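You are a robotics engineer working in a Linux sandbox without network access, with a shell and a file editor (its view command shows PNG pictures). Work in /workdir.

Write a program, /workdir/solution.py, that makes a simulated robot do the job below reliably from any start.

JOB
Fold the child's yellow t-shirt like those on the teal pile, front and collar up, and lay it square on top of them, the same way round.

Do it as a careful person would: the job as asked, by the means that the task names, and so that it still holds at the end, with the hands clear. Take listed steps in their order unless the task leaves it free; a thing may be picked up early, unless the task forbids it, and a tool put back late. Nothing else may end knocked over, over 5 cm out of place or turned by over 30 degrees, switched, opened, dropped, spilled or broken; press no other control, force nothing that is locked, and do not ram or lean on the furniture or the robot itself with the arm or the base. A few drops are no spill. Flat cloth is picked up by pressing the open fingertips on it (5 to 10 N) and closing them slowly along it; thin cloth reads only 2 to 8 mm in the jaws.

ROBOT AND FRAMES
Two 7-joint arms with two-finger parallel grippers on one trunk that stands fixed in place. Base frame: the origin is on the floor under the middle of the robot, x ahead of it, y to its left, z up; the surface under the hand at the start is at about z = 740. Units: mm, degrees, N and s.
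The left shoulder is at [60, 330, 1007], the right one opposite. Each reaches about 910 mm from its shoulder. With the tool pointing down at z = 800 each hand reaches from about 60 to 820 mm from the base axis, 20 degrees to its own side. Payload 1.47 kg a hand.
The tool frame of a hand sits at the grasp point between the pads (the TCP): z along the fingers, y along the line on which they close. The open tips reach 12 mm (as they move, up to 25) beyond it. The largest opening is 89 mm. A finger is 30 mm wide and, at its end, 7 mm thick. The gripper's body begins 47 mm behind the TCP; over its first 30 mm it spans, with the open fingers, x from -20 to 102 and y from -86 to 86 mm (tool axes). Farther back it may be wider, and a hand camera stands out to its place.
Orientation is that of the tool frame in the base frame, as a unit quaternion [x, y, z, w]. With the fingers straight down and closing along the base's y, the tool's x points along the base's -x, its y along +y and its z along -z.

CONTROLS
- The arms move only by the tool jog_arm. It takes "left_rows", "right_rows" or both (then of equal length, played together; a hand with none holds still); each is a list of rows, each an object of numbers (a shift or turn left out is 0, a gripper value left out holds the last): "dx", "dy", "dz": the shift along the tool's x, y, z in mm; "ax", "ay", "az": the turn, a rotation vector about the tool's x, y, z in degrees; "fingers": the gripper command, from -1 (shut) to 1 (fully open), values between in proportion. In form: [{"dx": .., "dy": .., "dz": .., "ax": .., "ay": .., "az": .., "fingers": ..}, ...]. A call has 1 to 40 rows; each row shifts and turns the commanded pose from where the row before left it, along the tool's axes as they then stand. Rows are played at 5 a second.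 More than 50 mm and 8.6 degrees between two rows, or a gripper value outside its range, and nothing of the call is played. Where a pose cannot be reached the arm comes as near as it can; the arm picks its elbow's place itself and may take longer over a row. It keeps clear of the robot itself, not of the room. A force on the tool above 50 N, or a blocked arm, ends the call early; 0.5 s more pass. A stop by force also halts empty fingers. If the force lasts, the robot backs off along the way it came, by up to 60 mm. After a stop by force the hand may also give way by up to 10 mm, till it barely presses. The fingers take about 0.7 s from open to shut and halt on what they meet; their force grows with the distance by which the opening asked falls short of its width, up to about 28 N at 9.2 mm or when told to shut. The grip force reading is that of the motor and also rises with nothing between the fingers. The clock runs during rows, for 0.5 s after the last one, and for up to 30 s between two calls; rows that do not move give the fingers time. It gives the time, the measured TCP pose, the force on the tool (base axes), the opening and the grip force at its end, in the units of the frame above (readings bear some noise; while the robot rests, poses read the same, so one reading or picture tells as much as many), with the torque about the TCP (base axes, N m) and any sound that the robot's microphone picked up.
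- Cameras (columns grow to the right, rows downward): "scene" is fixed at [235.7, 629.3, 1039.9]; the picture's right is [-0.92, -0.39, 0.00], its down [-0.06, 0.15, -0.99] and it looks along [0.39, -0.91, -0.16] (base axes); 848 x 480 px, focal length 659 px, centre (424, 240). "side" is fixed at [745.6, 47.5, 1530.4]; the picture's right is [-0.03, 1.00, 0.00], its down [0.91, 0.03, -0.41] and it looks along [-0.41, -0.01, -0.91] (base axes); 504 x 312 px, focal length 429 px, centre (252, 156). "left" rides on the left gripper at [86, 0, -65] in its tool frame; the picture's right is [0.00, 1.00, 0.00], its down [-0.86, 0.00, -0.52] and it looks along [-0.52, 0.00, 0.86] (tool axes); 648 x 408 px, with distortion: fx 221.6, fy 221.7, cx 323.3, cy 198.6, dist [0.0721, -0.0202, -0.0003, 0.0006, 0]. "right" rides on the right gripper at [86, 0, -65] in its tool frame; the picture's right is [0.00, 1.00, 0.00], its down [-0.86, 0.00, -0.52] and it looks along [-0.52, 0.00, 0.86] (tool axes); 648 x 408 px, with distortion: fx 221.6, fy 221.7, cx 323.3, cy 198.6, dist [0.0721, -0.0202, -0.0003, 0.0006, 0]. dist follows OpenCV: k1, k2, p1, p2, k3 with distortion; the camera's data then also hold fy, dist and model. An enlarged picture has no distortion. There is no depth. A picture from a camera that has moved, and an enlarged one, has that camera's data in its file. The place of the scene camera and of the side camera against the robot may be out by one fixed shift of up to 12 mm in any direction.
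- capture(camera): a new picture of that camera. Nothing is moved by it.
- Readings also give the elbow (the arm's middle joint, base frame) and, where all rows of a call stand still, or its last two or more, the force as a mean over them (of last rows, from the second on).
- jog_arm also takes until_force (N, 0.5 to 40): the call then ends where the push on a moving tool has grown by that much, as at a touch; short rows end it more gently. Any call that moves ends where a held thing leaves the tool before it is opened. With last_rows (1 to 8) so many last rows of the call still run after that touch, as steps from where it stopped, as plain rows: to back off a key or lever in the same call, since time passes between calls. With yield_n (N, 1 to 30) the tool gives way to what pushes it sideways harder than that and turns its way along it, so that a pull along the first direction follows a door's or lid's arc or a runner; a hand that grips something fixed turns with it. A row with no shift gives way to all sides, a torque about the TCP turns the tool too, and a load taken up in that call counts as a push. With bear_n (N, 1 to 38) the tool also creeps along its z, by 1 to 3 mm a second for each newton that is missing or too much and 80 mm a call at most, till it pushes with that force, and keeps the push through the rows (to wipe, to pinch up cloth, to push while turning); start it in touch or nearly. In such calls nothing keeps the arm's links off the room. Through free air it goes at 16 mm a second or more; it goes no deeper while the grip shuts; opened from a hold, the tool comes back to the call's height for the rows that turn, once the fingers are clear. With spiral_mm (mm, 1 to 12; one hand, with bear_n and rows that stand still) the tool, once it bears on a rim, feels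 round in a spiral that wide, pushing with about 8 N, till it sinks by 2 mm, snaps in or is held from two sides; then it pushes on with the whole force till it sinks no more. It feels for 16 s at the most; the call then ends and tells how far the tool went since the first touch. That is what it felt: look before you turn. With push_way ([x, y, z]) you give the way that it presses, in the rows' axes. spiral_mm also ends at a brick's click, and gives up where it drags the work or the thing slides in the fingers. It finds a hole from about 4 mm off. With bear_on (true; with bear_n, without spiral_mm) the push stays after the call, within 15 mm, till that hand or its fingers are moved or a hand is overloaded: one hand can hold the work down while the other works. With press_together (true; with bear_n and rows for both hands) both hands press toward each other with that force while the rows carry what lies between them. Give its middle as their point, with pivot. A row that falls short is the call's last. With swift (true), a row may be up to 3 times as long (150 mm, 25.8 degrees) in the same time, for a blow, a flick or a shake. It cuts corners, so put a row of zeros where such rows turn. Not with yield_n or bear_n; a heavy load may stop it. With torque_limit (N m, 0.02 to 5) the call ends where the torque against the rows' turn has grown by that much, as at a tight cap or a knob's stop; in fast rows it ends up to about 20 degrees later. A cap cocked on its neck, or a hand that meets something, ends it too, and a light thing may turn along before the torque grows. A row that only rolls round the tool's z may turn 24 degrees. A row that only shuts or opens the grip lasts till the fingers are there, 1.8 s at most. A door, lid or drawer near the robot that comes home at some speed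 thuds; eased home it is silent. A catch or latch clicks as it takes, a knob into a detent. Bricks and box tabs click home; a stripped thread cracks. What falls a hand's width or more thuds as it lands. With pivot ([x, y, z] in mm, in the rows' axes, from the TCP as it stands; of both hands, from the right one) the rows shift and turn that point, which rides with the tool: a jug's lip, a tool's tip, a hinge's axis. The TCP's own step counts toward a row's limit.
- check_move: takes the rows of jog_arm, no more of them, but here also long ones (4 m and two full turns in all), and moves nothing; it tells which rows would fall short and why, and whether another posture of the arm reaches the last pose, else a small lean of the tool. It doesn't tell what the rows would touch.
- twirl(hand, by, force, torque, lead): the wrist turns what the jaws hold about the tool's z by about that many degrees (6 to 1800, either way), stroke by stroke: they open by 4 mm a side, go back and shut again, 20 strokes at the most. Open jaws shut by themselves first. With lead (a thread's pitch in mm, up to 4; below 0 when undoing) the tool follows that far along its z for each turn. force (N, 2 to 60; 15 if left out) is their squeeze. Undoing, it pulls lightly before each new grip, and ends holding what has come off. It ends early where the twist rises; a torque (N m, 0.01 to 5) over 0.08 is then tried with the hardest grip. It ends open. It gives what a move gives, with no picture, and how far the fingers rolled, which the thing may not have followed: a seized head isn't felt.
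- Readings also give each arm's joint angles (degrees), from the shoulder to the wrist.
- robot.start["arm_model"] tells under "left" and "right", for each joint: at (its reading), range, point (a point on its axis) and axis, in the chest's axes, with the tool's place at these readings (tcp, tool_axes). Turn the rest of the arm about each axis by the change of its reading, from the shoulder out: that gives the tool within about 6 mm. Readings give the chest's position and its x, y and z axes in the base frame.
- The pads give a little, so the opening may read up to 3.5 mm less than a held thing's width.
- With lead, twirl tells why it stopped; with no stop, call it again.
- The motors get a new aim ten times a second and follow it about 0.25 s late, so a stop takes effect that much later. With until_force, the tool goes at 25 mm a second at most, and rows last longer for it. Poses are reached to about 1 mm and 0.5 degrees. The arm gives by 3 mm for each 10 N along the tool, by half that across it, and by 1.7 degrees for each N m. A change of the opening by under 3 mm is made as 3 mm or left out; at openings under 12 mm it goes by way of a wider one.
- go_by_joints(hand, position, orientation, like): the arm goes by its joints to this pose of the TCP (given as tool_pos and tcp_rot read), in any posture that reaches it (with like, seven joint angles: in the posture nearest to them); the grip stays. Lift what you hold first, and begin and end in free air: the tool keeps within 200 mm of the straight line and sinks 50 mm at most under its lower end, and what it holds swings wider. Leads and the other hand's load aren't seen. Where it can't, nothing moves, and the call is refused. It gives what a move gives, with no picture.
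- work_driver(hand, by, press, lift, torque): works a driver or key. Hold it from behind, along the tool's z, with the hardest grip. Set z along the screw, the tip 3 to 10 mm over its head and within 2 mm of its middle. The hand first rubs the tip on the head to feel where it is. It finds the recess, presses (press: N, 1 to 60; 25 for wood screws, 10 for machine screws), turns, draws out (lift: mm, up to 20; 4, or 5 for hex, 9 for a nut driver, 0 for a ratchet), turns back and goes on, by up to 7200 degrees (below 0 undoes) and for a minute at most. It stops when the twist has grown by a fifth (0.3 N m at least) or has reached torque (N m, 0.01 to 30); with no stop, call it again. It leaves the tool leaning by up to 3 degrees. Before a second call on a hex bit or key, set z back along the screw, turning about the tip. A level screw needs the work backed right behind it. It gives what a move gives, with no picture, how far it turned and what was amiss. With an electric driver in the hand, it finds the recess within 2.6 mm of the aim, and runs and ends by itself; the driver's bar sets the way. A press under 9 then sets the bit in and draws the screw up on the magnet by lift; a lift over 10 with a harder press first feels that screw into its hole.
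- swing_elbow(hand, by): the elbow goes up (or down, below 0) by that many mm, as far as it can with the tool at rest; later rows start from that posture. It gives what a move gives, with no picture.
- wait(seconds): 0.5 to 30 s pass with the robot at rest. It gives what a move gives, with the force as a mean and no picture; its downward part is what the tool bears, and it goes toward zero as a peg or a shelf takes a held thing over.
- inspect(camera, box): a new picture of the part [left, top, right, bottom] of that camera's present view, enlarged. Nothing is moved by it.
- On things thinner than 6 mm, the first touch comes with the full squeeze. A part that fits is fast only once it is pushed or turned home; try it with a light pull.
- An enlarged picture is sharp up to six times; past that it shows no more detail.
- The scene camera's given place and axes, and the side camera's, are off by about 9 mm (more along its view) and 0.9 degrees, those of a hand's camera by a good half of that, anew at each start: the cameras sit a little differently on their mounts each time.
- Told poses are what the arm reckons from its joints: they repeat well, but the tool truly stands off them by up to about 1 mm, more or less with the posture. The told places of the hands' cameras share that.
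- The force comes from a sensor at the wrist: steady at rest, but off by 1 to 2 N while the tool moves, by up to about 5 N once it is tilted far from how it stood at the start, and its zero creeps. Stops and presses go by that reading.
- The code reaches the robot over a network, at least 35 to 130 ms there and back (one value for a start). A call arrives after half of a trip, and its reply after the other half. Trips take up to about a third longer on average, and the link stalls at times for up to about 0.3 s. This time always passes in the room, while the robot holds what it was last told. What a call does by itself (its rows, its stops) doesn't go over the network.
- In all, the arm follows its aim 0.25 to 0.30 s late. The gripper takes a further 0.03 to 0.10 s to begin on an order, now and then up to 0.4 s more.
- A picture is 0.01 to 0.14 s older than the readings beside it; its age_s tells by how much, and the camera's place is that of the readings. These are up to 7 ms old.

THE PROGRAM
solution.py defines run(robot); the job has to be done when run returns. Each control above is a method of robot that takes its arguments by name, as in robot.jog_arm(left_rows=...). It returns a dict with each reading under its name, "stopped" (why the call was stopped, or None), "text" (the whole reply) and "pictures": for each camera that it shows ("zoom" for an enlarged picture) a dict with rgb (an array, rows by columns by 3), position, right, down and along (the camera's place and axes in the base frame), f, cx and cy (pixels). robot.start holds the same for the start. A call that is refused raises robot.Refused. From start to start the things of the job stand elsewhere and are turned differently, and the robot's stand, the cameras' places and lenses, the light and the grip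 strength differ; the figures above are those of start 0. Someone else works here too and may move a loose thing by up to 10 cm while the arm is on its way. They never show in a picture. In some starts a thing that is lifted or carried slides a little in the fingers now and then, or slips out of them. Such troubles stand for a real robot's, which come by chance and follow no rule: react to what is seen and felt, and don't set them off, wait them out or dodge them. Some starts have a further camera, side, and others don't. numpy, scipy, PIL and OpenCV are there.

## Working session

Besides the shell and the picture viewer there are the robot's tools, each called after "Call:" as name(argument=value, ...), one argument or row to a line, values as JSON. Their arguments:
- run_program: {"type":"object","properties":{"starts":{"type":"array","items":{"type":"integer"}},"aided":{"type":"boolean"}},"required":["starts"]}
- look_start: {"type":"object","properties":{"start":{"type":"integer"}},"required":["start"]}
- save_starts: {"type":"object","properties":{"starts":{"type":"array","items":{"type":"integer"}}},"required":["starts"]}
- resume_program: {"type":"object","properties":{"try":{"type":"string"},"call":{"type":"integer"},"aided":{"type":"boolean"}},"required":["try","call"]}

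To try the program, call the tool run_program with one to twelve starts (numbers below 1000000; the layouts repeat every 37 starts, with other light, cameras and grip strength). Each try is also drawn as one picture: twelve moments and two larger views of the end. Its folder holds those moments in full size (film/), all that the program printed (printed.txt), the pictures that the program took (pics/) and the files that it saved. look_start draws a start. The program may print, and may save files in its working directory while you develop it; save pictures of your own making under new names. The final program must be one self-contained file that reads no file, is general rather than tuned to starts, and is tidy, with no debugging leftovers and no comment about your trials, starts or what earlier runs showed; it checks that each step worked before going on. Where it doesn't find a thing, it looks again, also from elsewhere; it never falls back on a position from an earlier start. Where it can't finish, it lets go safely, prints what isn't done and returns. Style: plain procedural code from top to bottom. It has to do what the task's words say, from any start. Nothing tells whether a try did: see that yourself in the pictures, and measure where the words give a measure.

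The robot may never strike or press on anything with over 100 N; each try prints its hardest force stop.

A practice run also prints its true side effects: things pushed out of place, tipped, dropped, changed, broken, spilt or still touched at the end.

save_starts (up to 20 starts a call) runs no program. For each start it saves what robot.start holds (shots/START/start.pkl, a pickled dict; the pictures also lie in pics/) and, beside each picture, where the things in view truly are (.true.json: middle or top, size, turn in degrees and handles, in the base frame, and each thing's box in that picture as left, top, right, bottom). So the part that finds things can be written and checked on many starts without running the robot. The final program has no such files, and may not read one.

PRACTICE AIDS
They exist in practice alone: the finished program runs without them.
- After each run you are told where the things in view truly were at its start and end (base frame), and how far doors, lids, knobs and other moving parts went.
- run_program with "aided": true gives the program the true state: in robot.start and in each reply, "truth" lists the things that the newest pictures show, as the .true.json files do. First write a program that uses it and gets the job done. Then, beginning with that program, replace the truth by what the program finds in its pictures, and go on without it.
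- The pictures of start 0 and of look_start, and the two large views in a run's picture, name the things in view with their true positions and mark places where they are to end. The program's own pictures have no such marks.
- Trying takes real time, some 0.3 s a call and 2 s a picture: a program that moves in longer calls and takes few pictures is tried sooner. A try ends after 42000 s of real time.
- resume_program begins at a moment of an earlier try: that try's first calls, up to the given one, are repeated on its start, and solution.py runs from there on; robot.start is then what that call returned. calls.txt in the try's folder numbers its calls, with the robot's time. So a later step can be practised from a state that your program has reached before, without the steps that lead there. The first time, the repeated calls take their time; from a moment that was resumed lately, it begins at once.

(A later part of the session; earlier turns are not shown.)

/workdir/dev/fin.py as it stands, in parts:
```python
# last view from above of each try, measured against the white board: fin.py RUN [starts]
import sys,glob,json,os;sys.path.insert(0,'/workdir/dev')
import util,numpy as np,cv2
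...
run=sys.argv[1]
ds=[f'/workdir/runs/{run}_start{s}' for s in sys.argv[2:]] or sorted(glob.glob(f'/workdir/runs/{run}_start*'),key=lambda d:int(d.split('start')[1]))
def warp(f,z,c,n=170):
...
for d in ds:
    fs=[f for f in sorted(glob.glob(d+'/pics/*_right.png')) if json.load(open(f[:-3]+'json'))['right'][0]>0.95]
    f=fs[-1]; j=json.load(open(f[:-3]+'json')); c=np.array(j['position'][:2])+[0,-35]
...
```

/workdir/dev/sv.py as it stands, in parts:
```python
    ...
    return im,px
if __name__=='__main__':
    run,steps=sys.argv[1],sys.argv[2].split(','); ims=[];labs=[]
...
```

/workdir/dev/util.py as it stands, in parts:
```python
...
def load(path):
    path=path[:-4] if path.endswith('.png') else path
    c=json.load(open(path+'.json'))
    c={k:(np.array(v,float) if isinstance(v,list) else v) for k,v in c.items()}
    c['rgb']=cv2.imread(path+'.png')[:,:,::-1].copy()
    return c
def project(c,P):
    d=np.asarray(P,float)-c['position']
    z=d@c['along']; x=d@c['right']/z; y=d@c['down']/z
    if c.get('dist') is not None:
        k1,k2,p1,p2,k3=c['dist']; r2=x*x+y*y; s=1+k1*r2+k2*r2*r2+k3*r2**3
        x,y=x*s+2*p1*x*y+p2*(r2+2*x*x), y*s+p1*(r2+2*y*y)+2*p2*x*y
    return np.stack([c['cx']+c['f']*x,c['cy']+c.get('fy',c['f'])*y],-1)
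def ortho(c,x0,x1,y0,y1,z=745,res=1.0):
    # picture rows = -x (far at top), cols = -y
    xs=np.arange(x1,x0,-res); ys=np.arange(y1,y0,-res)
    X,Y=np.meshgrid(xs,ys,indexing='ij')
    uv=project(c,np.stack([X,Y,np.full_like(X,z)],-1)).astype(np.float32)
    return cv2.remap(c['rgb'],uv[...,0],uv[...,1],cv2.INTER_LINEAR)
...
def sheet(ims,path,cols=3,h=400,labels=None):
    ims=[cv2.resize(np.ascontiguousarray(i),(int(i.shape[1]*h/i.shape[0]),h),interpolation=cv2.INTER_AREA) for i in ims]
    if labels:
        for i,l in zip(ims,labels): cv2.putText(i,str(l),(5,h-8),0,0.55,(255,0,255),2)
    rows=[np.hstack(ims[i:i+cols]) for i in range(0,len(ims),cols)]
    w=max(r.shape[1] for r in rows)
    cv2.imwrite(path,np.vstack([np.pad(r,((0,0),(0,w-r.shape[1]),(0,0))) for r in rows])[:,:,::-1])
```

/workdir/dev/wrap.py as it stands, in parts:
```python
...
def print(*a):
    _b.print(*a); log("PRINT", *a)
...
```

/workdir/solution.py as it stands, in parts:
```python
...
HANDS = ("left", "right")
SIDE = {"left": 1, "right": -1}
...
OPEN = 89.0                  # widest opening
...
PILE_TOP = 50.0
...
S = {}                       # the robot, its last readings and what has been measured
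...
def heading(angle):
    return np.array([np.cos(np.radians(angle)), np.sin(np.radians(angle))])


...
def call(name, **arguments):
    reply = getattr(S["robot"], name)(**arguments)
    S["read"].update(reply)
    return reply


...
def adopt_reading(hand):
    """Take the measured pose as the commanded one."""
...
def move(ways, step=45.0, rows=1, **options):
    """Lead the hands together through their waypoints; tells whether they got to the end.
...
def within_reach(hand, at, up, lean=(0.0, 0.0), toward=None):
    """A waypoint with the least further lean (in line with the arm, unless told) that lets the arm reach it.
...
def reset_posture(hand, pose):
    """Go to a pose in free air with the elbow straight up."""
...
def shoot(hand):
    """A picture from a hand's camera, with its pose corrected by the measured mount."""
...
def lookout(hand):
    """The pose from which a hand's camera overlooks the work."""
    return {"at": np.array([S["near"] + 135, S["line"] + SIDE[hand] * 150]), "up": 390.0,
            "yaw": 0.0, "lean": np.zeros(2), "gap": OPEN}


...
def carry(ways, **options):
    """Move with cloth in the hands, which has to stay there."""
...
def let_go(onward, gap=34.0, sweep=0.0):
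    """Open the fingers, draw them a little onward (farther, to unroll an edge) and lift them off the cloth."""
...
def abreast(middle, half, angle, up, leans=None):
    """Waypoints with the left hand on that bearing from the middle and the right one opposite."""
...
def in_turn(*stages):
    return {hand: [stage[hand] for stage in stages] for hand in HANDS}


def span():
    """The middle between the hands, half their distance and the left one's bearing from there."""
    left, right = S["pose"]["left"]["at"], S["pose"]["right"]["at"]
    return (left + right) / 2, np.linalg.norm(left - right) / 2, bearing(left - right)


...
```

View /workdir/view/a.png

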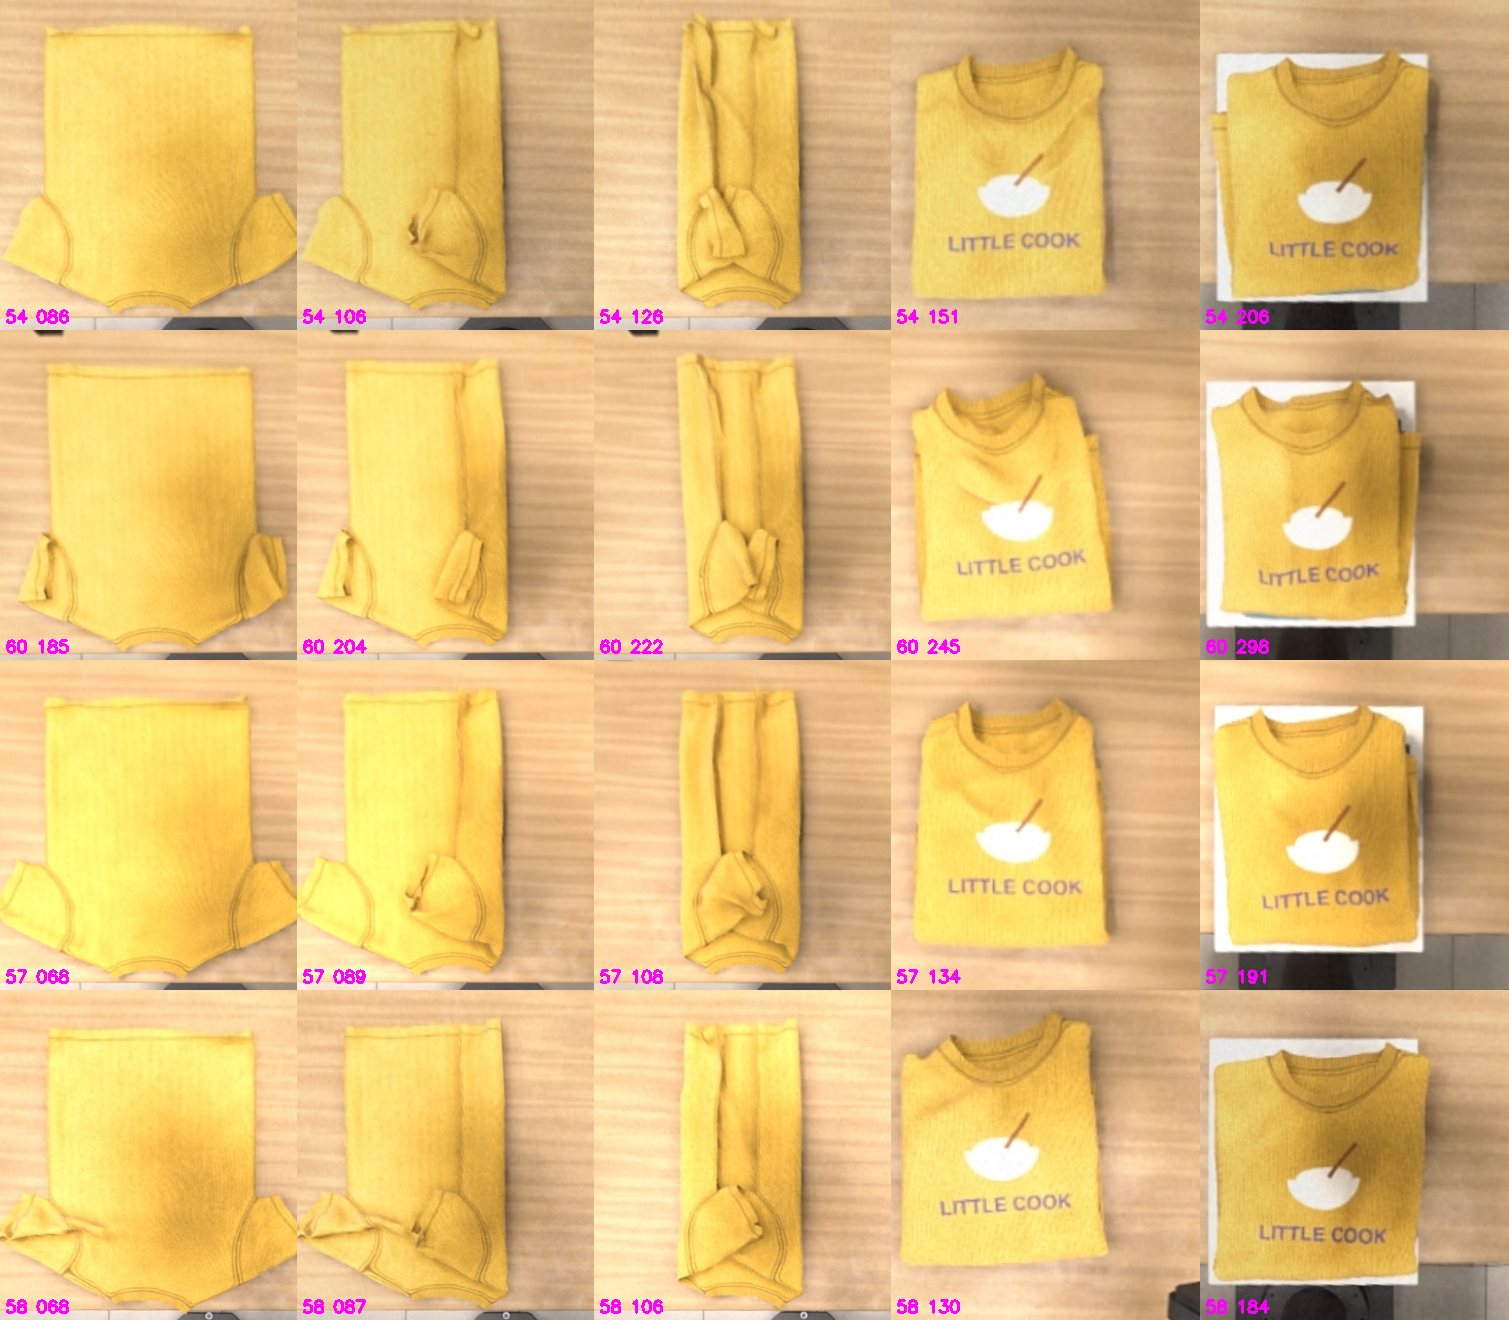

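```bash
cd /workdir && cat > dev/skew.py <<'EOF'
# fold-line skew against the strip, and splay on the pile: skew.py RUN...
import sys,glob,json,os,re;sys.path.insert(0,'/workdir/dev')
import util,numpy as np,cv2
from scipy import ndimage
def yl(a): a=a.astype(float); return (a[...,1]-a[...,2])/(a[...,1]+2.)
def big(m):
    l,n=ndimage.label(m); return l==1+np.argmax(np.bincount(l.ravel())[1:])
def mask(im):
    y=cv2.GaussianBlur(yl(im),(0,0),1); ok=im[...,0]>60
    wood=np.median(y[:,:20][ok[:,:20]]); h,w=y.shape; sh=np.percentile(y[ok],85)
    burnt=np.clip((im[...,1]-247.)/8,0,1)
    m=(y>wood+(sh-wood)*(.55-.33*burnt))&ok
    return ndimage.binary_fill_holes(big(ndimage.binary_closing(ndimage.binary_opening(m,iterations=2),iterations=6)))
def edges(m):
    r=np.nonzero(m.any(1))[0]; return r,m[r].argmax(1),m.shape[1]-1-m[r][:,::-1].argmax(1)
def slope(t,v):
    k=np.ones(len(t),bool)
    for _ in range(3):
        p=np.polyfit(t[k],v[k],1); e=abs(v-np.polyval(p,t)); k=e<=max(1.5,np.percentile(e,75))
    return np.degrees(np.arctan(p[0]))
def items(runs):
  for run in runs:
    for d in sorted(glob.glob(f'/workdir/runs/{run}_start*'),key=lambda d:int(d.split('start')[1])):
        fs=sorted(glob.glob(d+'/pics/*_right.png'))[1:]; J=[json.load(open(f[:-3]+'json')) for f in fs]
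        kind=''.join('A' if j['right'][0]>0.95 and j['position'][2]>1100 and j['along'][1]<-.1 else 'L' if j['position'][2]>1200 else 'p' for j in J)
        for m in re.finditer(r'(L)p+(L)L(A)A+L+A+p+L(A)',kind):
            yield d.split('/')[-1].replace('_start','/'),[fs[m.start(i)] for i in (1,2,3,4)]
if __name__=='__main__':
  R=[]
  for name,f in items(sys.argv[1:]):
    c=[util.load(x) for x in f]; near=c[0]['position'][0]+86-135
    ms=mask(util.ortho(c[0],near+10,near+560,-170,170,748,1)); mp=mask(util.ortho(c[1],near+150,near+620,-170,170,752,1))
    r,a,b=edges(ms); k=(r>r[0]+20)&(r<r[0]+230); low=slope(r[k],(a+b)[k]/2); k2=(r>r[0]+200)&(r<r[0]+360); up=slope(r[k2],(a+b)[k2]/2)
    cc,t,bt=edges(mp.T); k=(cc>cc[0]+25)&(cc<cc[-1]-25); fold=-slope(cc[k],bt[k])
    out=[]
    for cam,z in ((c[2],756),(c[3],798)):
        p=cam['position'][:2]+[0,-35]; m=mask(util.ortho(cam,p[0]-170,p[0]+170,p[1]-170,p[1]+170,z,1))
        (_,_),(w,h),an=cv2.minAreaRect(np.argwhere(m)[:,::-1].astype('f4'))
        r2,a2,b2=edges(m); wd=b2-a2; out+=[min(w,h),np.median(wd[-70:-25]),np.median(wd[-170:-130]),np.median(wd[-200:-185])]
    sw=b-a
    print(name,'strip w hem/mid/chest %d %d %d bend %+.1f'%(np.median(sw[10:40]),np.median(sw[170:220]),np.median(sw[310:360]),up-low),'fold skew %+.1f'%(fold-low),'| table box %d fold %d hem %d sh %d | pile box %d fold %d hem %d sh %d'%tuple(out))
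EOF
python dev/skew.py 016 019 020 021
```

```text
016/0 strip w hem/mid/chest 177 187 182 bend -0.5 fold skew -0.3 | table box 194 fold 190 hem 179 sh 164 | pile box 194 fold 187 hem 189 sh 191
016/2 strip w hem/mid/chest 175 176 174 bend -1.0 fold skew -3.2 | table box 185 fold 182 hem 172 sh 150 | pile box 189 fold 178 hem 188 sh 170
016/3 strip w hem/mid/chest 170 178 173 bend -6.4 fold skew +1.3 | table box 181 fold 179 hem 171 sh 156 | pile box 180 fold 175 hem 178 sh 177
016/4 strip w hem/mid/chest 175 179 181 bend -1.1 fold skew -0.9 | table box 191 fold 187 hem 182 sh 164 | pile box 188 fold 182 hem 187 sh 175
016/7 strip w hem/mid/chest 193 190 187 bend -3.3 fold skew -2.3 | table box 204 fold 203 hem 196 sh 180 | pile box 216 fold 197 hem 210 sh 191
016/8 strip w hem/mid/chest 172 179 175 bend -1.1 fold skew +3.8 | table box 184 fold 182 hem 180 sh 163 | pile box 193 fold 177 hem 190 sh 178
016/9 strip w hem/mid/chest 170 181 177 bend -2.1 fold skew +1.0 | table box 191 fold 188 hem 188 sh 173 | pile box 205 fold 177 hem 200 sh 205
016/10 strip w hem/mid/chest 182 178 175 bend -1.4 fold skew +0.2 | table box 198 fold 195 hem 191 sh 162 | pile box 190 fold 180 hem 189 sh 177
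016/11 strip w hem/mid/chest 173 179 179 bend +0.5 fold skew +2.7 | table box 189 fold 185 hem 184 sh 155 | pile box 185 fold 177 hem 183 sh 174
016/12 strip w hem/mid/chest 191 190 170 bend -6.5 fold skew -2.2 | table box 208 fold 204 hem 203 sh 167 | pile box 205 fold 190 hem 203 sh 181
019/14 strip w hem/mid/chest 166 182 178 bend -2.0 fold skew +1.6 | table box 185 fold 182 hem 170 sh 161 | pile box 188 fold 184 hem 183 sh 179
019/17 strip w hem/mid/chest 135 176 184 bend -2.0 fold skew -3.3 | table box 193 fold 188 hem 177 sh 176 | pile box 193 fold 183 hem 189 sh 193
019/20 strip w hem/mid/chest 173 185 183 bend -0.4 fold skew -1.0 | table box 198 fold 198 hem 184 sh 177 | pile box 192 fold 188 hem 192 sh 181
019/21 strip w hem/mid/chest 166 183 184 bend -1.7 fold skew +2.0 | table box 193 fold 189 hem 178 sh 168 | pile box 196 fold 190 hem 191 sh 183
019/23 strip w hem/mid/chest 174 187 185 bend -4.5 fold skew -4.3 | table box 206 fold 201 hem 189 sh 174 | pile box 212 fold 202 hem 210 sh 201
019/30 strip w hem/mid/chest 171 184 183 bend -3.8 fold skew -0.3 | table box 189 fold 187 hem 181 sh 166 | pile box 221 fold 194 hem 215 sh 194
020/26 strip w hem/mid/chest 164 178 177 bend -2.8 fold skew -3.1 | table box 186 fold 182 hem 176 sh 168 | pile box 195 fold 177 hem 190 sh 186
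020/27 strip w hem/mid/chest 168 184 178 bend -0.6 fold skew +2.6 | table box 193 fold 192 hem 187 sh 150 | pile box 193 fold 181 hem 190 sh 190
020/28 strip w hem/mid/chest 171 194 193 bend -1.7 fold skew +0.6 | table box 201 fold 192 hem 172 sh 156 | pile box 190 fold 187 hem 188 sh 180
020/29 strip w hem/mid/chest 172 178 180 bend -1.1 fold skew +3.6 | table box 193 fold 184 hem 189 sh 186 | pile box 205 fold 176 hem 199 sh 189
020/31 strip w hem/mid/chest 175 185 181 bend -0.0 fold skew +0.1 | table box 197 fold 193 hem 179 sh 165 | pile box 190 fold 187 hem 189 sh 174
020/32 strip w hem/mid/chest 164 179 172 bend -0.0 fold skew +2.7 | table box 187 fold 184 hem 180 sh 166 | pile box 197 fold 178 hem 194 sh 188
020/33 strip w hem/mid/chest 186 188 186 bend +0.5 fold skew +1.9 | table box 199 fold 196 hem 188 sh 172 | pile box 206 fold 191 hem 202 sh 201
020/35 strip w hem/mid/chest 157 166 160 bend -0.2 fold skew -1.1 | table box 169 fold 164 hem 158 sh 139 | pile box 178 fold 167 hem 176 sh 156
020/36 strip w hem/mid/chest 168 185 176 bend -2.1 fold skew +0.9 | table box 196 fold 188 hem 174 sh 160 | pile box 182 fold 179 hem 174 sh 170
021/52 strip w hem/mid/chest 165 171 177 bend -2.5 fold skew -0.3 | table box 182 fold 180 hem 176 sh 168 | pile box 185 fold 169 hem 182 sh 181
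021/53 strip w hem/mid/chest 158 176 178 bend -1.3 fold skew -0.4 | table box 184 fold 182 hem 171 sh 162 | pile box 182 fold 177 hem 181 sh 180
021/54 strip w hem/mid/chest 170 184 185 bend -0.6 fold skew +0.7 | table box 188 fold 185 hem 179 sh 176 | pile box 214 fold 183 hem 200 sh 193
021/55 strip w hem/mid/chest 166 174 169 bend -1.1 fold skew -1.3 | table box 186 fold 180 hem 172 sh 154 | pile box 179 fold 175 hem 175 sh 173
021/56 strip w hem/mid/chest 168 179 182 bend -1.7 fold skew -1.0 | table box 191 fold 184 hem 176 sh 166 | pile box 194 fold 191 hem 186 sh 180
021/57 strip w hem/mid/chest 172 184 180 bend -1.9 fold skew +0.4 | table box 189 fold 186 hem 175 sh 166 | pile box 193 fold 182 hem 191 sh 184
021/58 strip w hem/mid/chest 169 183 186 bend -0.8 fold skew +0.8 | table box 200 fold 194 hem 188 sh 184 | pile box 207 fold 190 hem 200 sh 206
021/59 strip w hem/mid/chest 163 175 183 bend -3.7 fold skew -2.4 | table box 188 fold 185 hem 185 sh 173 | pile box 189 fold 179 hem 186 sh 183
021/60 strip w hem/mid/chest 174 181 175 bend -1.1 fold skew +0.6 | table box 190 fold 189 hem 181 sh 164 | pile box 199 fold 174 hem 192 sh 178
021/61 strip w hem/mid/chest 173 182 182 bend -1.1 fold skew +2.3 | table box 190 fold 185 hem 180 sh 165 | pile box 190 fold 180 hem 187 sh 188
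021/62 strip w hem/mid/chest 164 178 181 bend -2.3 fold skew +0.9 | table box 189 fold 189 hem 179 sh 171 | pile box 195 fold 181 hem 193 sh 192
021/63 strip w hem/mid/chest 161 175 177 bend -1.8 fold skew +2.7 | table box 183 fold 182 hem 183 sh 176 | pile box 190 fold 167 hem 180 sh 189
```

```bash
cd /workdir && cat > /tmp/t.py <<'EOF'
import sys,glob,json;sys.path.insert(0,'/workdir/dev')
import util,numpy as np,cv2
ims=[]
for s,(x,y) in ((54,(466,-485)),(61,(516,-534)),(57,(466,-435))):
    fs=sorted(glob.glob(f'/workdir/runs/021_start{s}/pics/*_right.png'))[1:]
    f=[f for f in fs if json.load(open(f[:-3]+'json'))['right'][0]>.95][0]
    c=util.load(f)
    for z in (748,779):
        im=util.ortho(c,x-170,x+170,y-150,y+150,z,0.5); a=im.astype(float)
        teal=(a[...,2]-a[...,0])/(a[...,2]+2)>0.2; teal[:,540:]=0
        white=(a.min(2)>0.8*np.percentile(a.min(2),99))
        m=teal if z>750 else white|teal
        rows=np.nonzero(m[:,200:400].mean(1)>.5)[0]; cols=np.nonzero(m[220:460].mean(0)>.5)[0]
        cols=np.split(cols,np.nonzero(np.diff(cols)>12)[0]+1); cols=max(cols,key=len)
        r2=np.nonzero(m[:,cols[0]:cols[-1]].sum(1)>10)[0]
        print(s,z,'len mid',(rows[-1]-rows[0]+1)/2,'len max',(r2[-1]-r2[0]+1)/2,'wid',(cols[-1]-cols[0]+1)/2)
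    ims.append(im)
util.sheet(ims,'/workdir/view/a.png',3,520)
EOF
rm -f view/*.png; python /tmp/t.py; python - <<'EOF'
import json,glob
f=glob.glob('/workdir/shots/0/pics/*side*.true.json')[0]
for t in (lambda j:j['things'] if isinstance(j,dict) else j)(json.load(open(f))): print(str(t)[:420])
EOF
```

```text
54 748 len mid 267.0 len max 271.0 wid 215.5
54 779 len mid 211.5 len max 221.0 wid 178.5
61 748 len mid 255.5 len max 268.0 wid 215.5
61 779 len mid 205.5 len max 214.0 wid 174.0
57 748 len mid 267.5 len max 269.0 wid 209.0
57 779 len mid 209.0 len max 218.0 wid 174.5
{'name': 'yellow t-shirt', 'centre': [474.0, 54.0, 772.0], 'corners': [[373.0, 106.0, 744.0], [522.0, -63.0, 748.0], [572.0, 10.0, 742.0], [403.0, 154.0, 744.0]], 'top_z': 851.0, 'own_corners': [[395.0, 50.0, 741.0], [467.0, 59.0, 741.0], [523.0, -44.0, 741.0], [419.0, 131.0, 741.0]], 'lies_open': 0.2, 'neck': [558.0, 32.0, 745.0], 'box': [189, 144, 302, 242]}
{'name': 'folded teal t-shirt', 'centre': [416.0, -385.0, 779.0], 'size': [189.0, 229.0, 21.0], 'yaw': -89.0, 'tilt': 0, 'foot_top_z': [769.0, 790.0], 'box': [0, 99, 78, 204]}
{'name': 'folded teal t-shirt', 'centre': [426.0, -380.0, 758.0], 'size': [189.0, 229.0, 21.0], 'yaw': -91.0, 'tilt': 0, 'foot_top_z': [746.0, 770.0], 'box': [0, 110, 86, 211]}
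{'name': 'linen board', 'centre': [421.0, -380.0, 744.0], 'size': [230.0, 270.0, 8.0], 'yaw': -90.0, 'tilt': 0, 'foot_top_z': [740.0, 748.0], 'box': [0, 98, 105, 227]}
```

View /workdir/view/a.png

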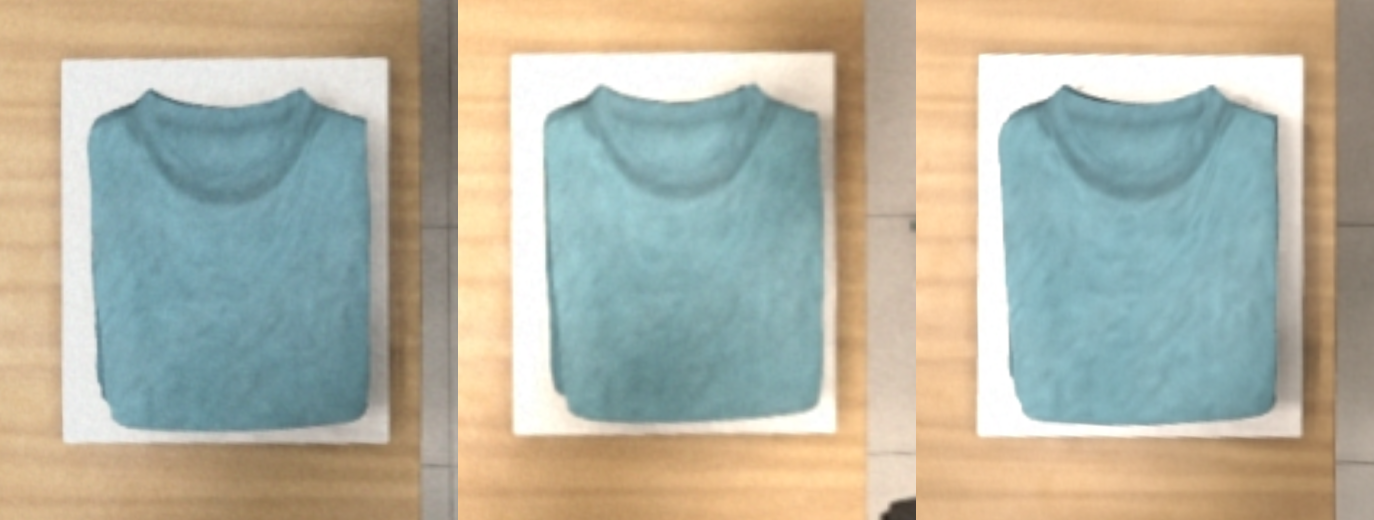

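```bash
cd /workdir && for s in 54 58 60; do python - <<EOF
L=[l.split() for l in open('/workdir/runs/021_start$s/calls.txt') if l[0].isdigit()]
idx=[i for i in range(len(L)-2) if L[i][3]=='capture' and L[i+1][3]=='capture']
i=idx[-2]; print($s,' | '.join(' '.join([l[0],l[1],l[3][:4]]) for l in L[i-2:i+10]))
EOF
done; head -3 runs/021_start54/calls.txt; ls runs | grep -E "^01[78]"; head -c 600 runs/018_start0/printed.txt
```

```text
54 157 324.1 go_b | 158 326.7 jog_ | 159 326.8 capt | 160 326.8 capt | 161 328.0 jog_ | 162 332.8 jog_ | 163 339.8 jog_ | 164 342.0 jog_ | 165 343.2 jog_ | 166 347.8 jog_ | 167 349.2 go_b | 168 350.6 go_b
58 140 284.9 go_b | 141 287.6 jog_ | 142 287.7 capt | 143 287.8 capt | 144 288.9 jog_ | 145 293.7 jog_ | 146 300.7 jog_ | 147 302.9 jog_ | 148 304.1 jog_ | 149 308.4 jog_ | 150 308.5 capt | 151 308.5 capt
60 242 569.3 go_b | 243 572.0 jog_ | 244 572.1 capt | 245 572.2 capt | 246 573.5 jog_ | 247 578.3 jog_ | 248 585.4 jog_ | 249 587.7 jog_ | 250 589.1 jog_ | 251 593.5 jog_ | 252 595.1 go_b | 253 596.5 go_b
1 1.3 s go_by_joints
2 2.8 s go_by_joints
3 4.0 s jog_arm
017_start0
018_start0
12.0 250 20 half None every row is in reach
12.0 310 20 half None every row is in reach
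12.0 380 110 half None every row is in reach
12.0 700 60 half None every row is in reach
6.0 250 20 half None every row is in reach
6.0 310 20 half 16 left hand would fall short: row 21 (row 21: the arm would meet the other arm; short by 4.0 mm and 0.0 degrees; another posture of 
6.0 380 110 half None every row is in reach
6.0 700 60 half 16 left hand would fall short: row 21 (row 21: the arm would meet the other arm; short by 3.0 mm and 0.0 degrees; another posture of 
0.0 250 20 half None every row is in
```

```bash
cd /workdir && cp solution.py dev/final_021.py && cat > dev/r1.py <<'EOF'


def run(robot):
    S.update(robot=robot, read=dict(robot.start), table={}, mount={}, pose={}, colours={}, refuges={h: [] for h in HANDS}, near=250.0, line=0.0)
    r = call("jog_arm", left_rows=[{}], right_rows=[{}])
    for hand in HANDS:
        S["table"][hand], S["mount"][hand], S["pose"][hand] = 740.0, (np.zeros(3), np.zeros(3)), dict(lookout(hand), gap=0.0, yaw=SIDE[hand] * 270.0)
        adopt_reading(hand)
    def truth():
        t = call("capture", camera="scene")["truth"]
        return t["things"] if isinstance(t, dict) else t
    def teal():
        return max((x for x in truth() if "teal" in x["name"]), key=lambda x: x["centre"][2])
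    top = teal(); print("teal", top["centre"], top["yaw"])
    pile = dict(middle=np.array(top["centre"][:2]) + [4, 2], axis=heading(0), length=212.0, width=173.0)
    edge = pile["middle"] + pile["axis"] * pile["length"] / 2
    middle, half, angle = span()
    print("span", middle, half, angle, S["pose"])
    leans = {hand: np.array([0, -SIDE[hand] * 12.0]) for hand in HANDS}
    end = 23 - pile["length"]
    stages = [abreast(middle - [12, 0], half, angle, PILE_TOP + 5, leans)]
    stages += [abreast(edge + [x, 0], half + WIDEN, 90, PILE_TOP + up, leans) for x, up in PATH(end)]
    if FILM:
        for stage in stages:
            carry(in_turn(stage), step=STEP)
            call("inspect", camera="scene", box=BOX)
    else:
        carry(in_turn(*stages), step=STEP)
    let_go({hand: -pile["axis"] for hand in HANDS}, gap=36)
    move({hand: [within_reach(hand, S["pose"][hand]["at"] + [0, SIDE[hand] * 40], 220, S["pose"][hand]["lean"])] for hand in HANDS})
    call("inspect", camera="scene", box=BOX)
    for x in truth(): print(str({k: v for k, v in x.items() if k != "box"})[:330])
    move({"left": [{"at": np.array([380.0, 400]), "up": 330, "lean": np.zeros(2)}]})
    over = within_reach("right", pile["middle"] - [0, 50], 330, np.array([0.0, 20.0]))
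    reset_posture("right", dict(over, yaw=-90.0))
    move({"right": [dict(over, yaw=-90, gap=OPEN)]})
    shoot("right")

BOX = [330, 230, 760, 474]
WIDEN = 0; FILM = False; STEP = 16
PATH = lambda end: [(25, 90), (-50, 135), (end + 75, 125), (end + 28, 78), (end + 6, 38), (end, 12)]
EOF
cat > dev/rb.sh <<'EOF'
#!/bin/bash
cd /workdir; cat src/*.py dev/r1.py > solution.py; echo "$1" >> solution.py; python -c "compile(open('solution.py').read(),'s','exec')"
EOF
chmod +x dev/rb.sh; dev/rb.sh "FILM=True"
```

```text
(no output)
```

Call:
resume_program(
  try="021_start54",
  call=162,
  aided=true,
)

```text
start 54: the program ran to its end; ended at 357 s after 24 calls; force stops 0; side effects: linen board was pushed out of place; picture: runs/022_start54/film.png
truly, at the start (base frame, mm): yellow t-shirt middle [518.0, -64.0, 772.0], its own corners (two of the hem, then the upper outer ends) [[597.0, -59.0, 741.0], [525.0, -68.0, 741.0], [469.0, 34.0, 741.0], [573.0, -141.0, 741.0]], the middle of its top edge [434.0, -42.0, 745.0], 20% lying open; folded teal t-shirt middle [466.0, -485.0, 779.0], turned -89.0 degrees; folded teal t-shirt middle [476.0, -480.0, 758.0], turned -91.0 degrees; linen board middle [471.0, -480.0, 744.0], turned -90.0 degrees
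truly, at the end (base frame, mm): yellow t-shirt middle [365.0, 3.0, 803.0], its own corners (two of the hem, then the upper outer ends) [[436.0, 65.0, 799.0], [451.0, -4.0, 799.0], [411.0, 42.0, 813.0], [349.0, 43.0, 804.0]], the middle of its top edge [478.0, -20.0, 788.0], 29% lying open; folded teal t-shirt middle [363.0, -7.0, 779.0], turned -89.0 degrees; folded teal t-shirt middle [373.0, -3.0, 758.0], turned -92.0 degrees; linen board middle [368.0, -2.0, 744.0], turned -90.0 degrees
teal [363.0, -7.0, 779.0] -89.0
span [5.64975101e+02 5.01856415e-01] 57.09973979812402 93.2356412020098 {'left': {'at': array([561.75224459,  57.51057048]), 'up': np.float64(11.739003015171761), 'yaw': np.float64(270.4072177564201), 'lean': array([  0.12410393, -12.08963693]), 'gap': 0.0}, 'right': {'at': array([568.19795792, -56.50685766]), 'up': np.float64(11.239741228469484), 'yaw': np.float64(-269.18499554163367), 'lean': array([-4.85088947e-03,  1.20985803e+01]), 'gap': 0.0}}
{'name': 'yellow t-shirt', 'centre': [365.0, 3.0, 803.0], 'corners': [[265.0, 84.0, 816.0], [268.0, -84.0, 803.0], [474.0, -104.0, 797.0], [472.0, 86.0, 796.0]], 'top_z': 829.0, 'own_corners': [[436.0, 65.0, 799.0], [451.0, -4.0, 799.0], [411.0, 42.0, 813.0], [349.0, 43.0, 804.0]], 'lies_open': 0.29, 'neck': [478.0, -20.0, 788.0
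{'name': 'folded teal t-shirt', 'centre': [363.0, -7.0, 779.0], 'size': [189.0, 229.0, 21.0], 'yaw': -89.0, 'tilt': 0, 'foot_top_z': [769.0, 790.0]}
{'name': 'folded teal t-shirt', 'centre': [373.0, -3.0, 758.0], 'size': [189.0, 229.0, 21.0], 'yaw': -92.0, 'tilt': 0, 'foot_top_z': [746.0, 770.0]}
{'name': 'linen board', 'centre': [368.0, -2.0, 744.0], 'size': [230.0, 270.0, 8.0], 'yaw': -90.0, 'tilt': 0, 'foot_top_z': [740.0, 748.0]}
```

```bash
cd /workdir && cat > dev/rview.py <<'EOF'
# rview.py RUNDIR... : zooms (if FILM) and last top view, with sizes
import sys,glob,json,os;sys.path.insert(0,'/workdir/dev')
from skew import *
ims=[];labs=[]
for d in sys.argv[1:]:
    d=glob.glob(f'/workdir/runs/{d}_start*')[0]
    z=sorted(glob.glob(d+'/pics/*zoom*.png'))
    for f in (z if os.environ.get('FILM') else z[-1:] if os.environ.get('Z') else []): ims.append(cv2.imread(f)[...,::-1]); labs.append(f[-12:])
    cam=util.load(sorted(glob.glob(d+'/pics/*_right.png'))[-1]); p=cam['position'][:2]+[0,-35]
    im=util.ortho(cam,p[0]-170,p[0]+170,p[1]-170,p[1]+170,798,1); m=mask(im)
    (_,_),(w,h),an=cv2.minAreaRect(np.argwhere(m)[:,::-1].astype('f4'))
    r2,a2,b2=edges(m); wd=b2-a2
    print(d[-12:],'box %d x %d fold %d hem %d sh %d'%(max(w,h),min(w,h),np.median(wd[-70:-25]),np.median(wd[-170:-130]),np.median(wd[-200:-185])))
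    ims.append(im); labs.append(d[-11:])
util.sheet(ims,'/workdir/view/a.png',int(os.environ.get('N',3)),int(os.environ.get('H',300)),labs)
EOF
rm -f view/*.png; FILM=1 python dev/rview.py 022
```

```text
/022_start54 box 228 x 212 fold 182 hem 201 sh 192
```

View /workdir/view/a.png

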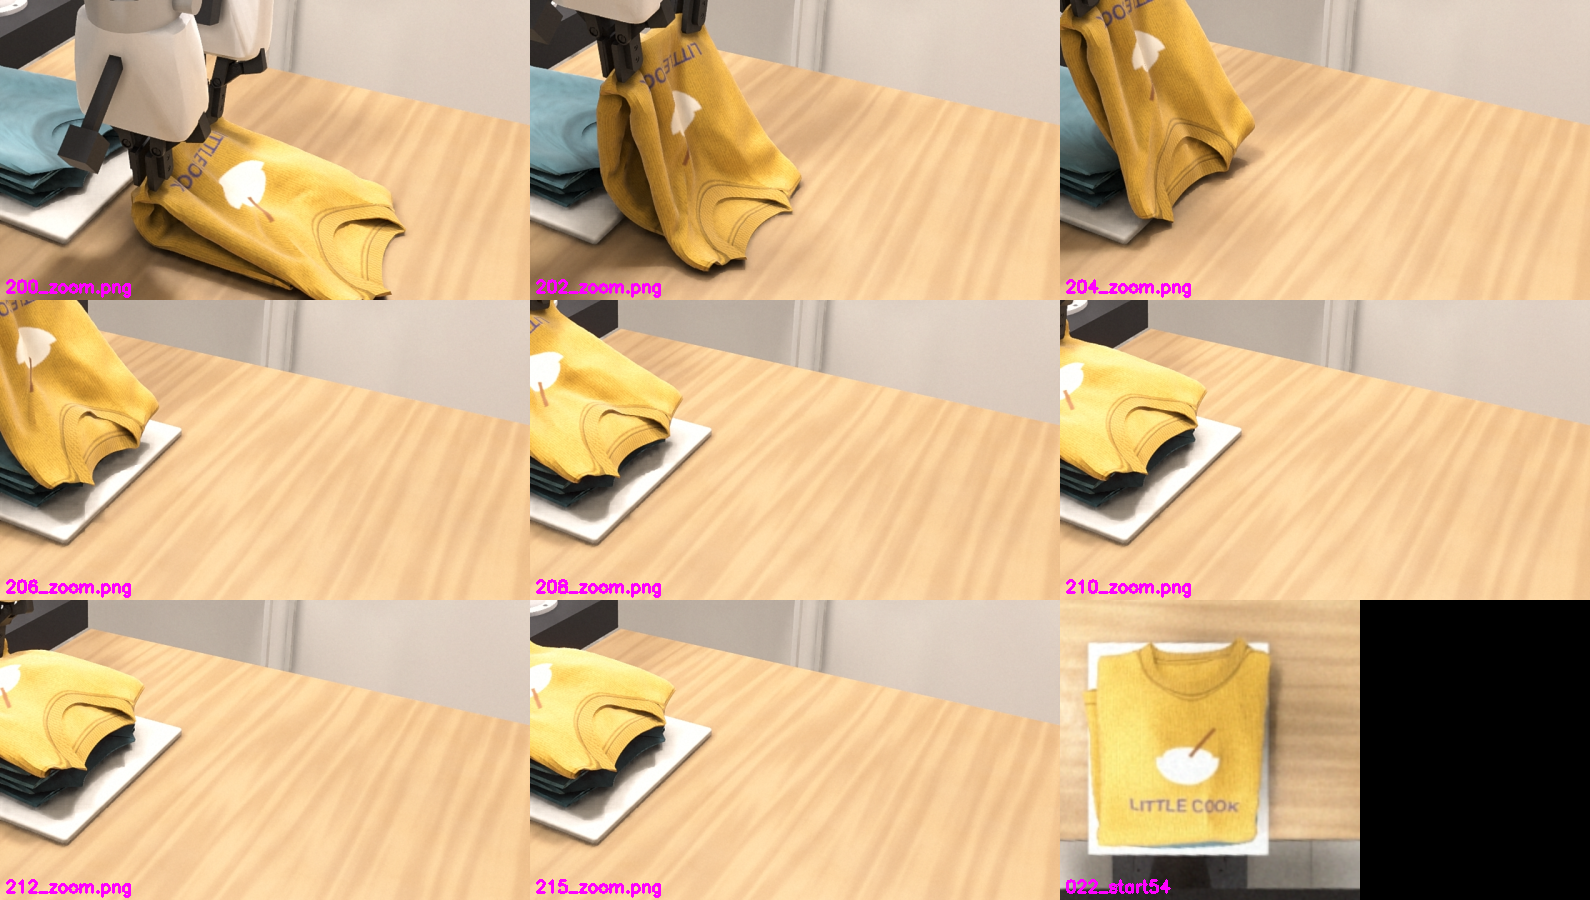

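```bash
cd /workdir && dev/rb.sh "FILM=True; BOX=[420,230,848,474]; BOX=[170,200,600,444]; PATH=lambda end: [(25, 40), (-40, 45), (end + 75, 45), (end + 28, 38), (end + 6, 24), (end, 12)]"
```

```text
(no output)
```

Call:
resume_program(
  try="021_start54",
  call=162,
  aided=true,
)

```text
start 54: the program ran to its end; ended at 355 s after 24 calls; force stops 0; side effects: linen board was pushed out of place; picture: runs/023_start54/film.png
truly, at the start (base frame, mm): yellow t-shirt middle [518.0, -64.0, 772.0], its own corners (two of the hem, then the upper outer ends) [[597.0, -59.0, 741.0], [525.0, -68.0, 741.0], [469.0, 34.0, 741.0], [573.0, -141.0, 741.0]], the middle of its top edge [434.0, -42.0, 745.0], 20% lying open; folded teal t-shirt middle [466.0, -485.0, 779.0], turned -89.0 degrees; folded teal t-shirt middle [476.0, -480.0, 758.0], turned -91.0 degrees; linen board middle [471.0, -480.0, 744.0], turned -90.0 degrees
truly, at the end (base frame, mm): yellow t-shirt middle [368.0, 5.0, 801.0], its own corners (two of the hem, then the upper outer ends) [[438.0, 58.0, 792.0], [451.0, -14.0, 786.0], [408.0, 48.0, 814.0], [354.0, 42.0, 805.0]], the middle of its top edge [464.0, -11.0, 764.0], 26% lying open; folded teal t-shirt middle [317.0, -14.0, 779.0], turned -82.0 degrees; folded teal t-shirt middle [348.0, -1.0, 758.0], turned -87.0 degrees; linen board middle [368.0, -2.0, 744.0], turned -90.0 degrees
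teal [363.0, -7.0, 779.0] -89.0
span [5.64975101e+02 5.01856415e-01] 57.09973979812402 93.2356412020098 {'left': {'at': array([561.75224459,  57.51057048]), 'up': np.float64(11.739003015171761), 'yaw': np.float64(270.4072177564201), 'lean': array([  0.12410393, -12.08963693]), 'gap': 0.0}, 'right': {'at': array([568.19795792, -56.50685766]), 'up': np.float64(11.239741228469484), 'yaw': np.float64(-269.18499554163367), 'lean': array([-4.85088947e-03,  1.20985803e+01]), 'gap': 0.0}}
{'name': 'yellow t-shirt', 'centre': [368.0, 5.0, 801.0], 'corners': [[265.0, 85.0, 810.0], [272.0, -83.0, 802.0], [469.0, -92.0, 771.0], [466.0, 89.0, 784.0]], 'top_z': 828.0, 'own_corners': [[438.0, 58.0, 792.0], [451.0, -14.0, 786.0], [408.0, 48.0, 814.0], [354.0, 42.0, 805.0]], 'lies_open': 0.26, 'neck': [464.0, -11.0, 764.0
{'name': 'folded teal t-shirt', 'centre': [317.0, -14.0, 779.0], 'size': [189.0, 229.0, 21.0], 'yaw': -82.0, 'tilt': 0, 'foot_top_z': [769.0, 790.0]}
{'name': 'folded teal t-shirt', 'centre': [348.0, -1.0, 758.0], 'size': [189.0, 229.0, 21.0], 'yaw': -87.0, 'tilt': 0, 'foot_top_z': [746.0, 770.0]}
{'name': 'linen board', 'centre': [368.0, -2.0, 744.0], 'size': [230.0, 270.0, 8.0], 'yaw': -90.0, 'tilt': 0, 'foot_top_z': [740.0, 748.0]}
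```

```bash
cd /workdir; rm -f view/*.png; FILM=1 python dev/rview.py 023
```

```text
/023_start54 box 206 x 194 fold 180 hem 187 sh 175
```

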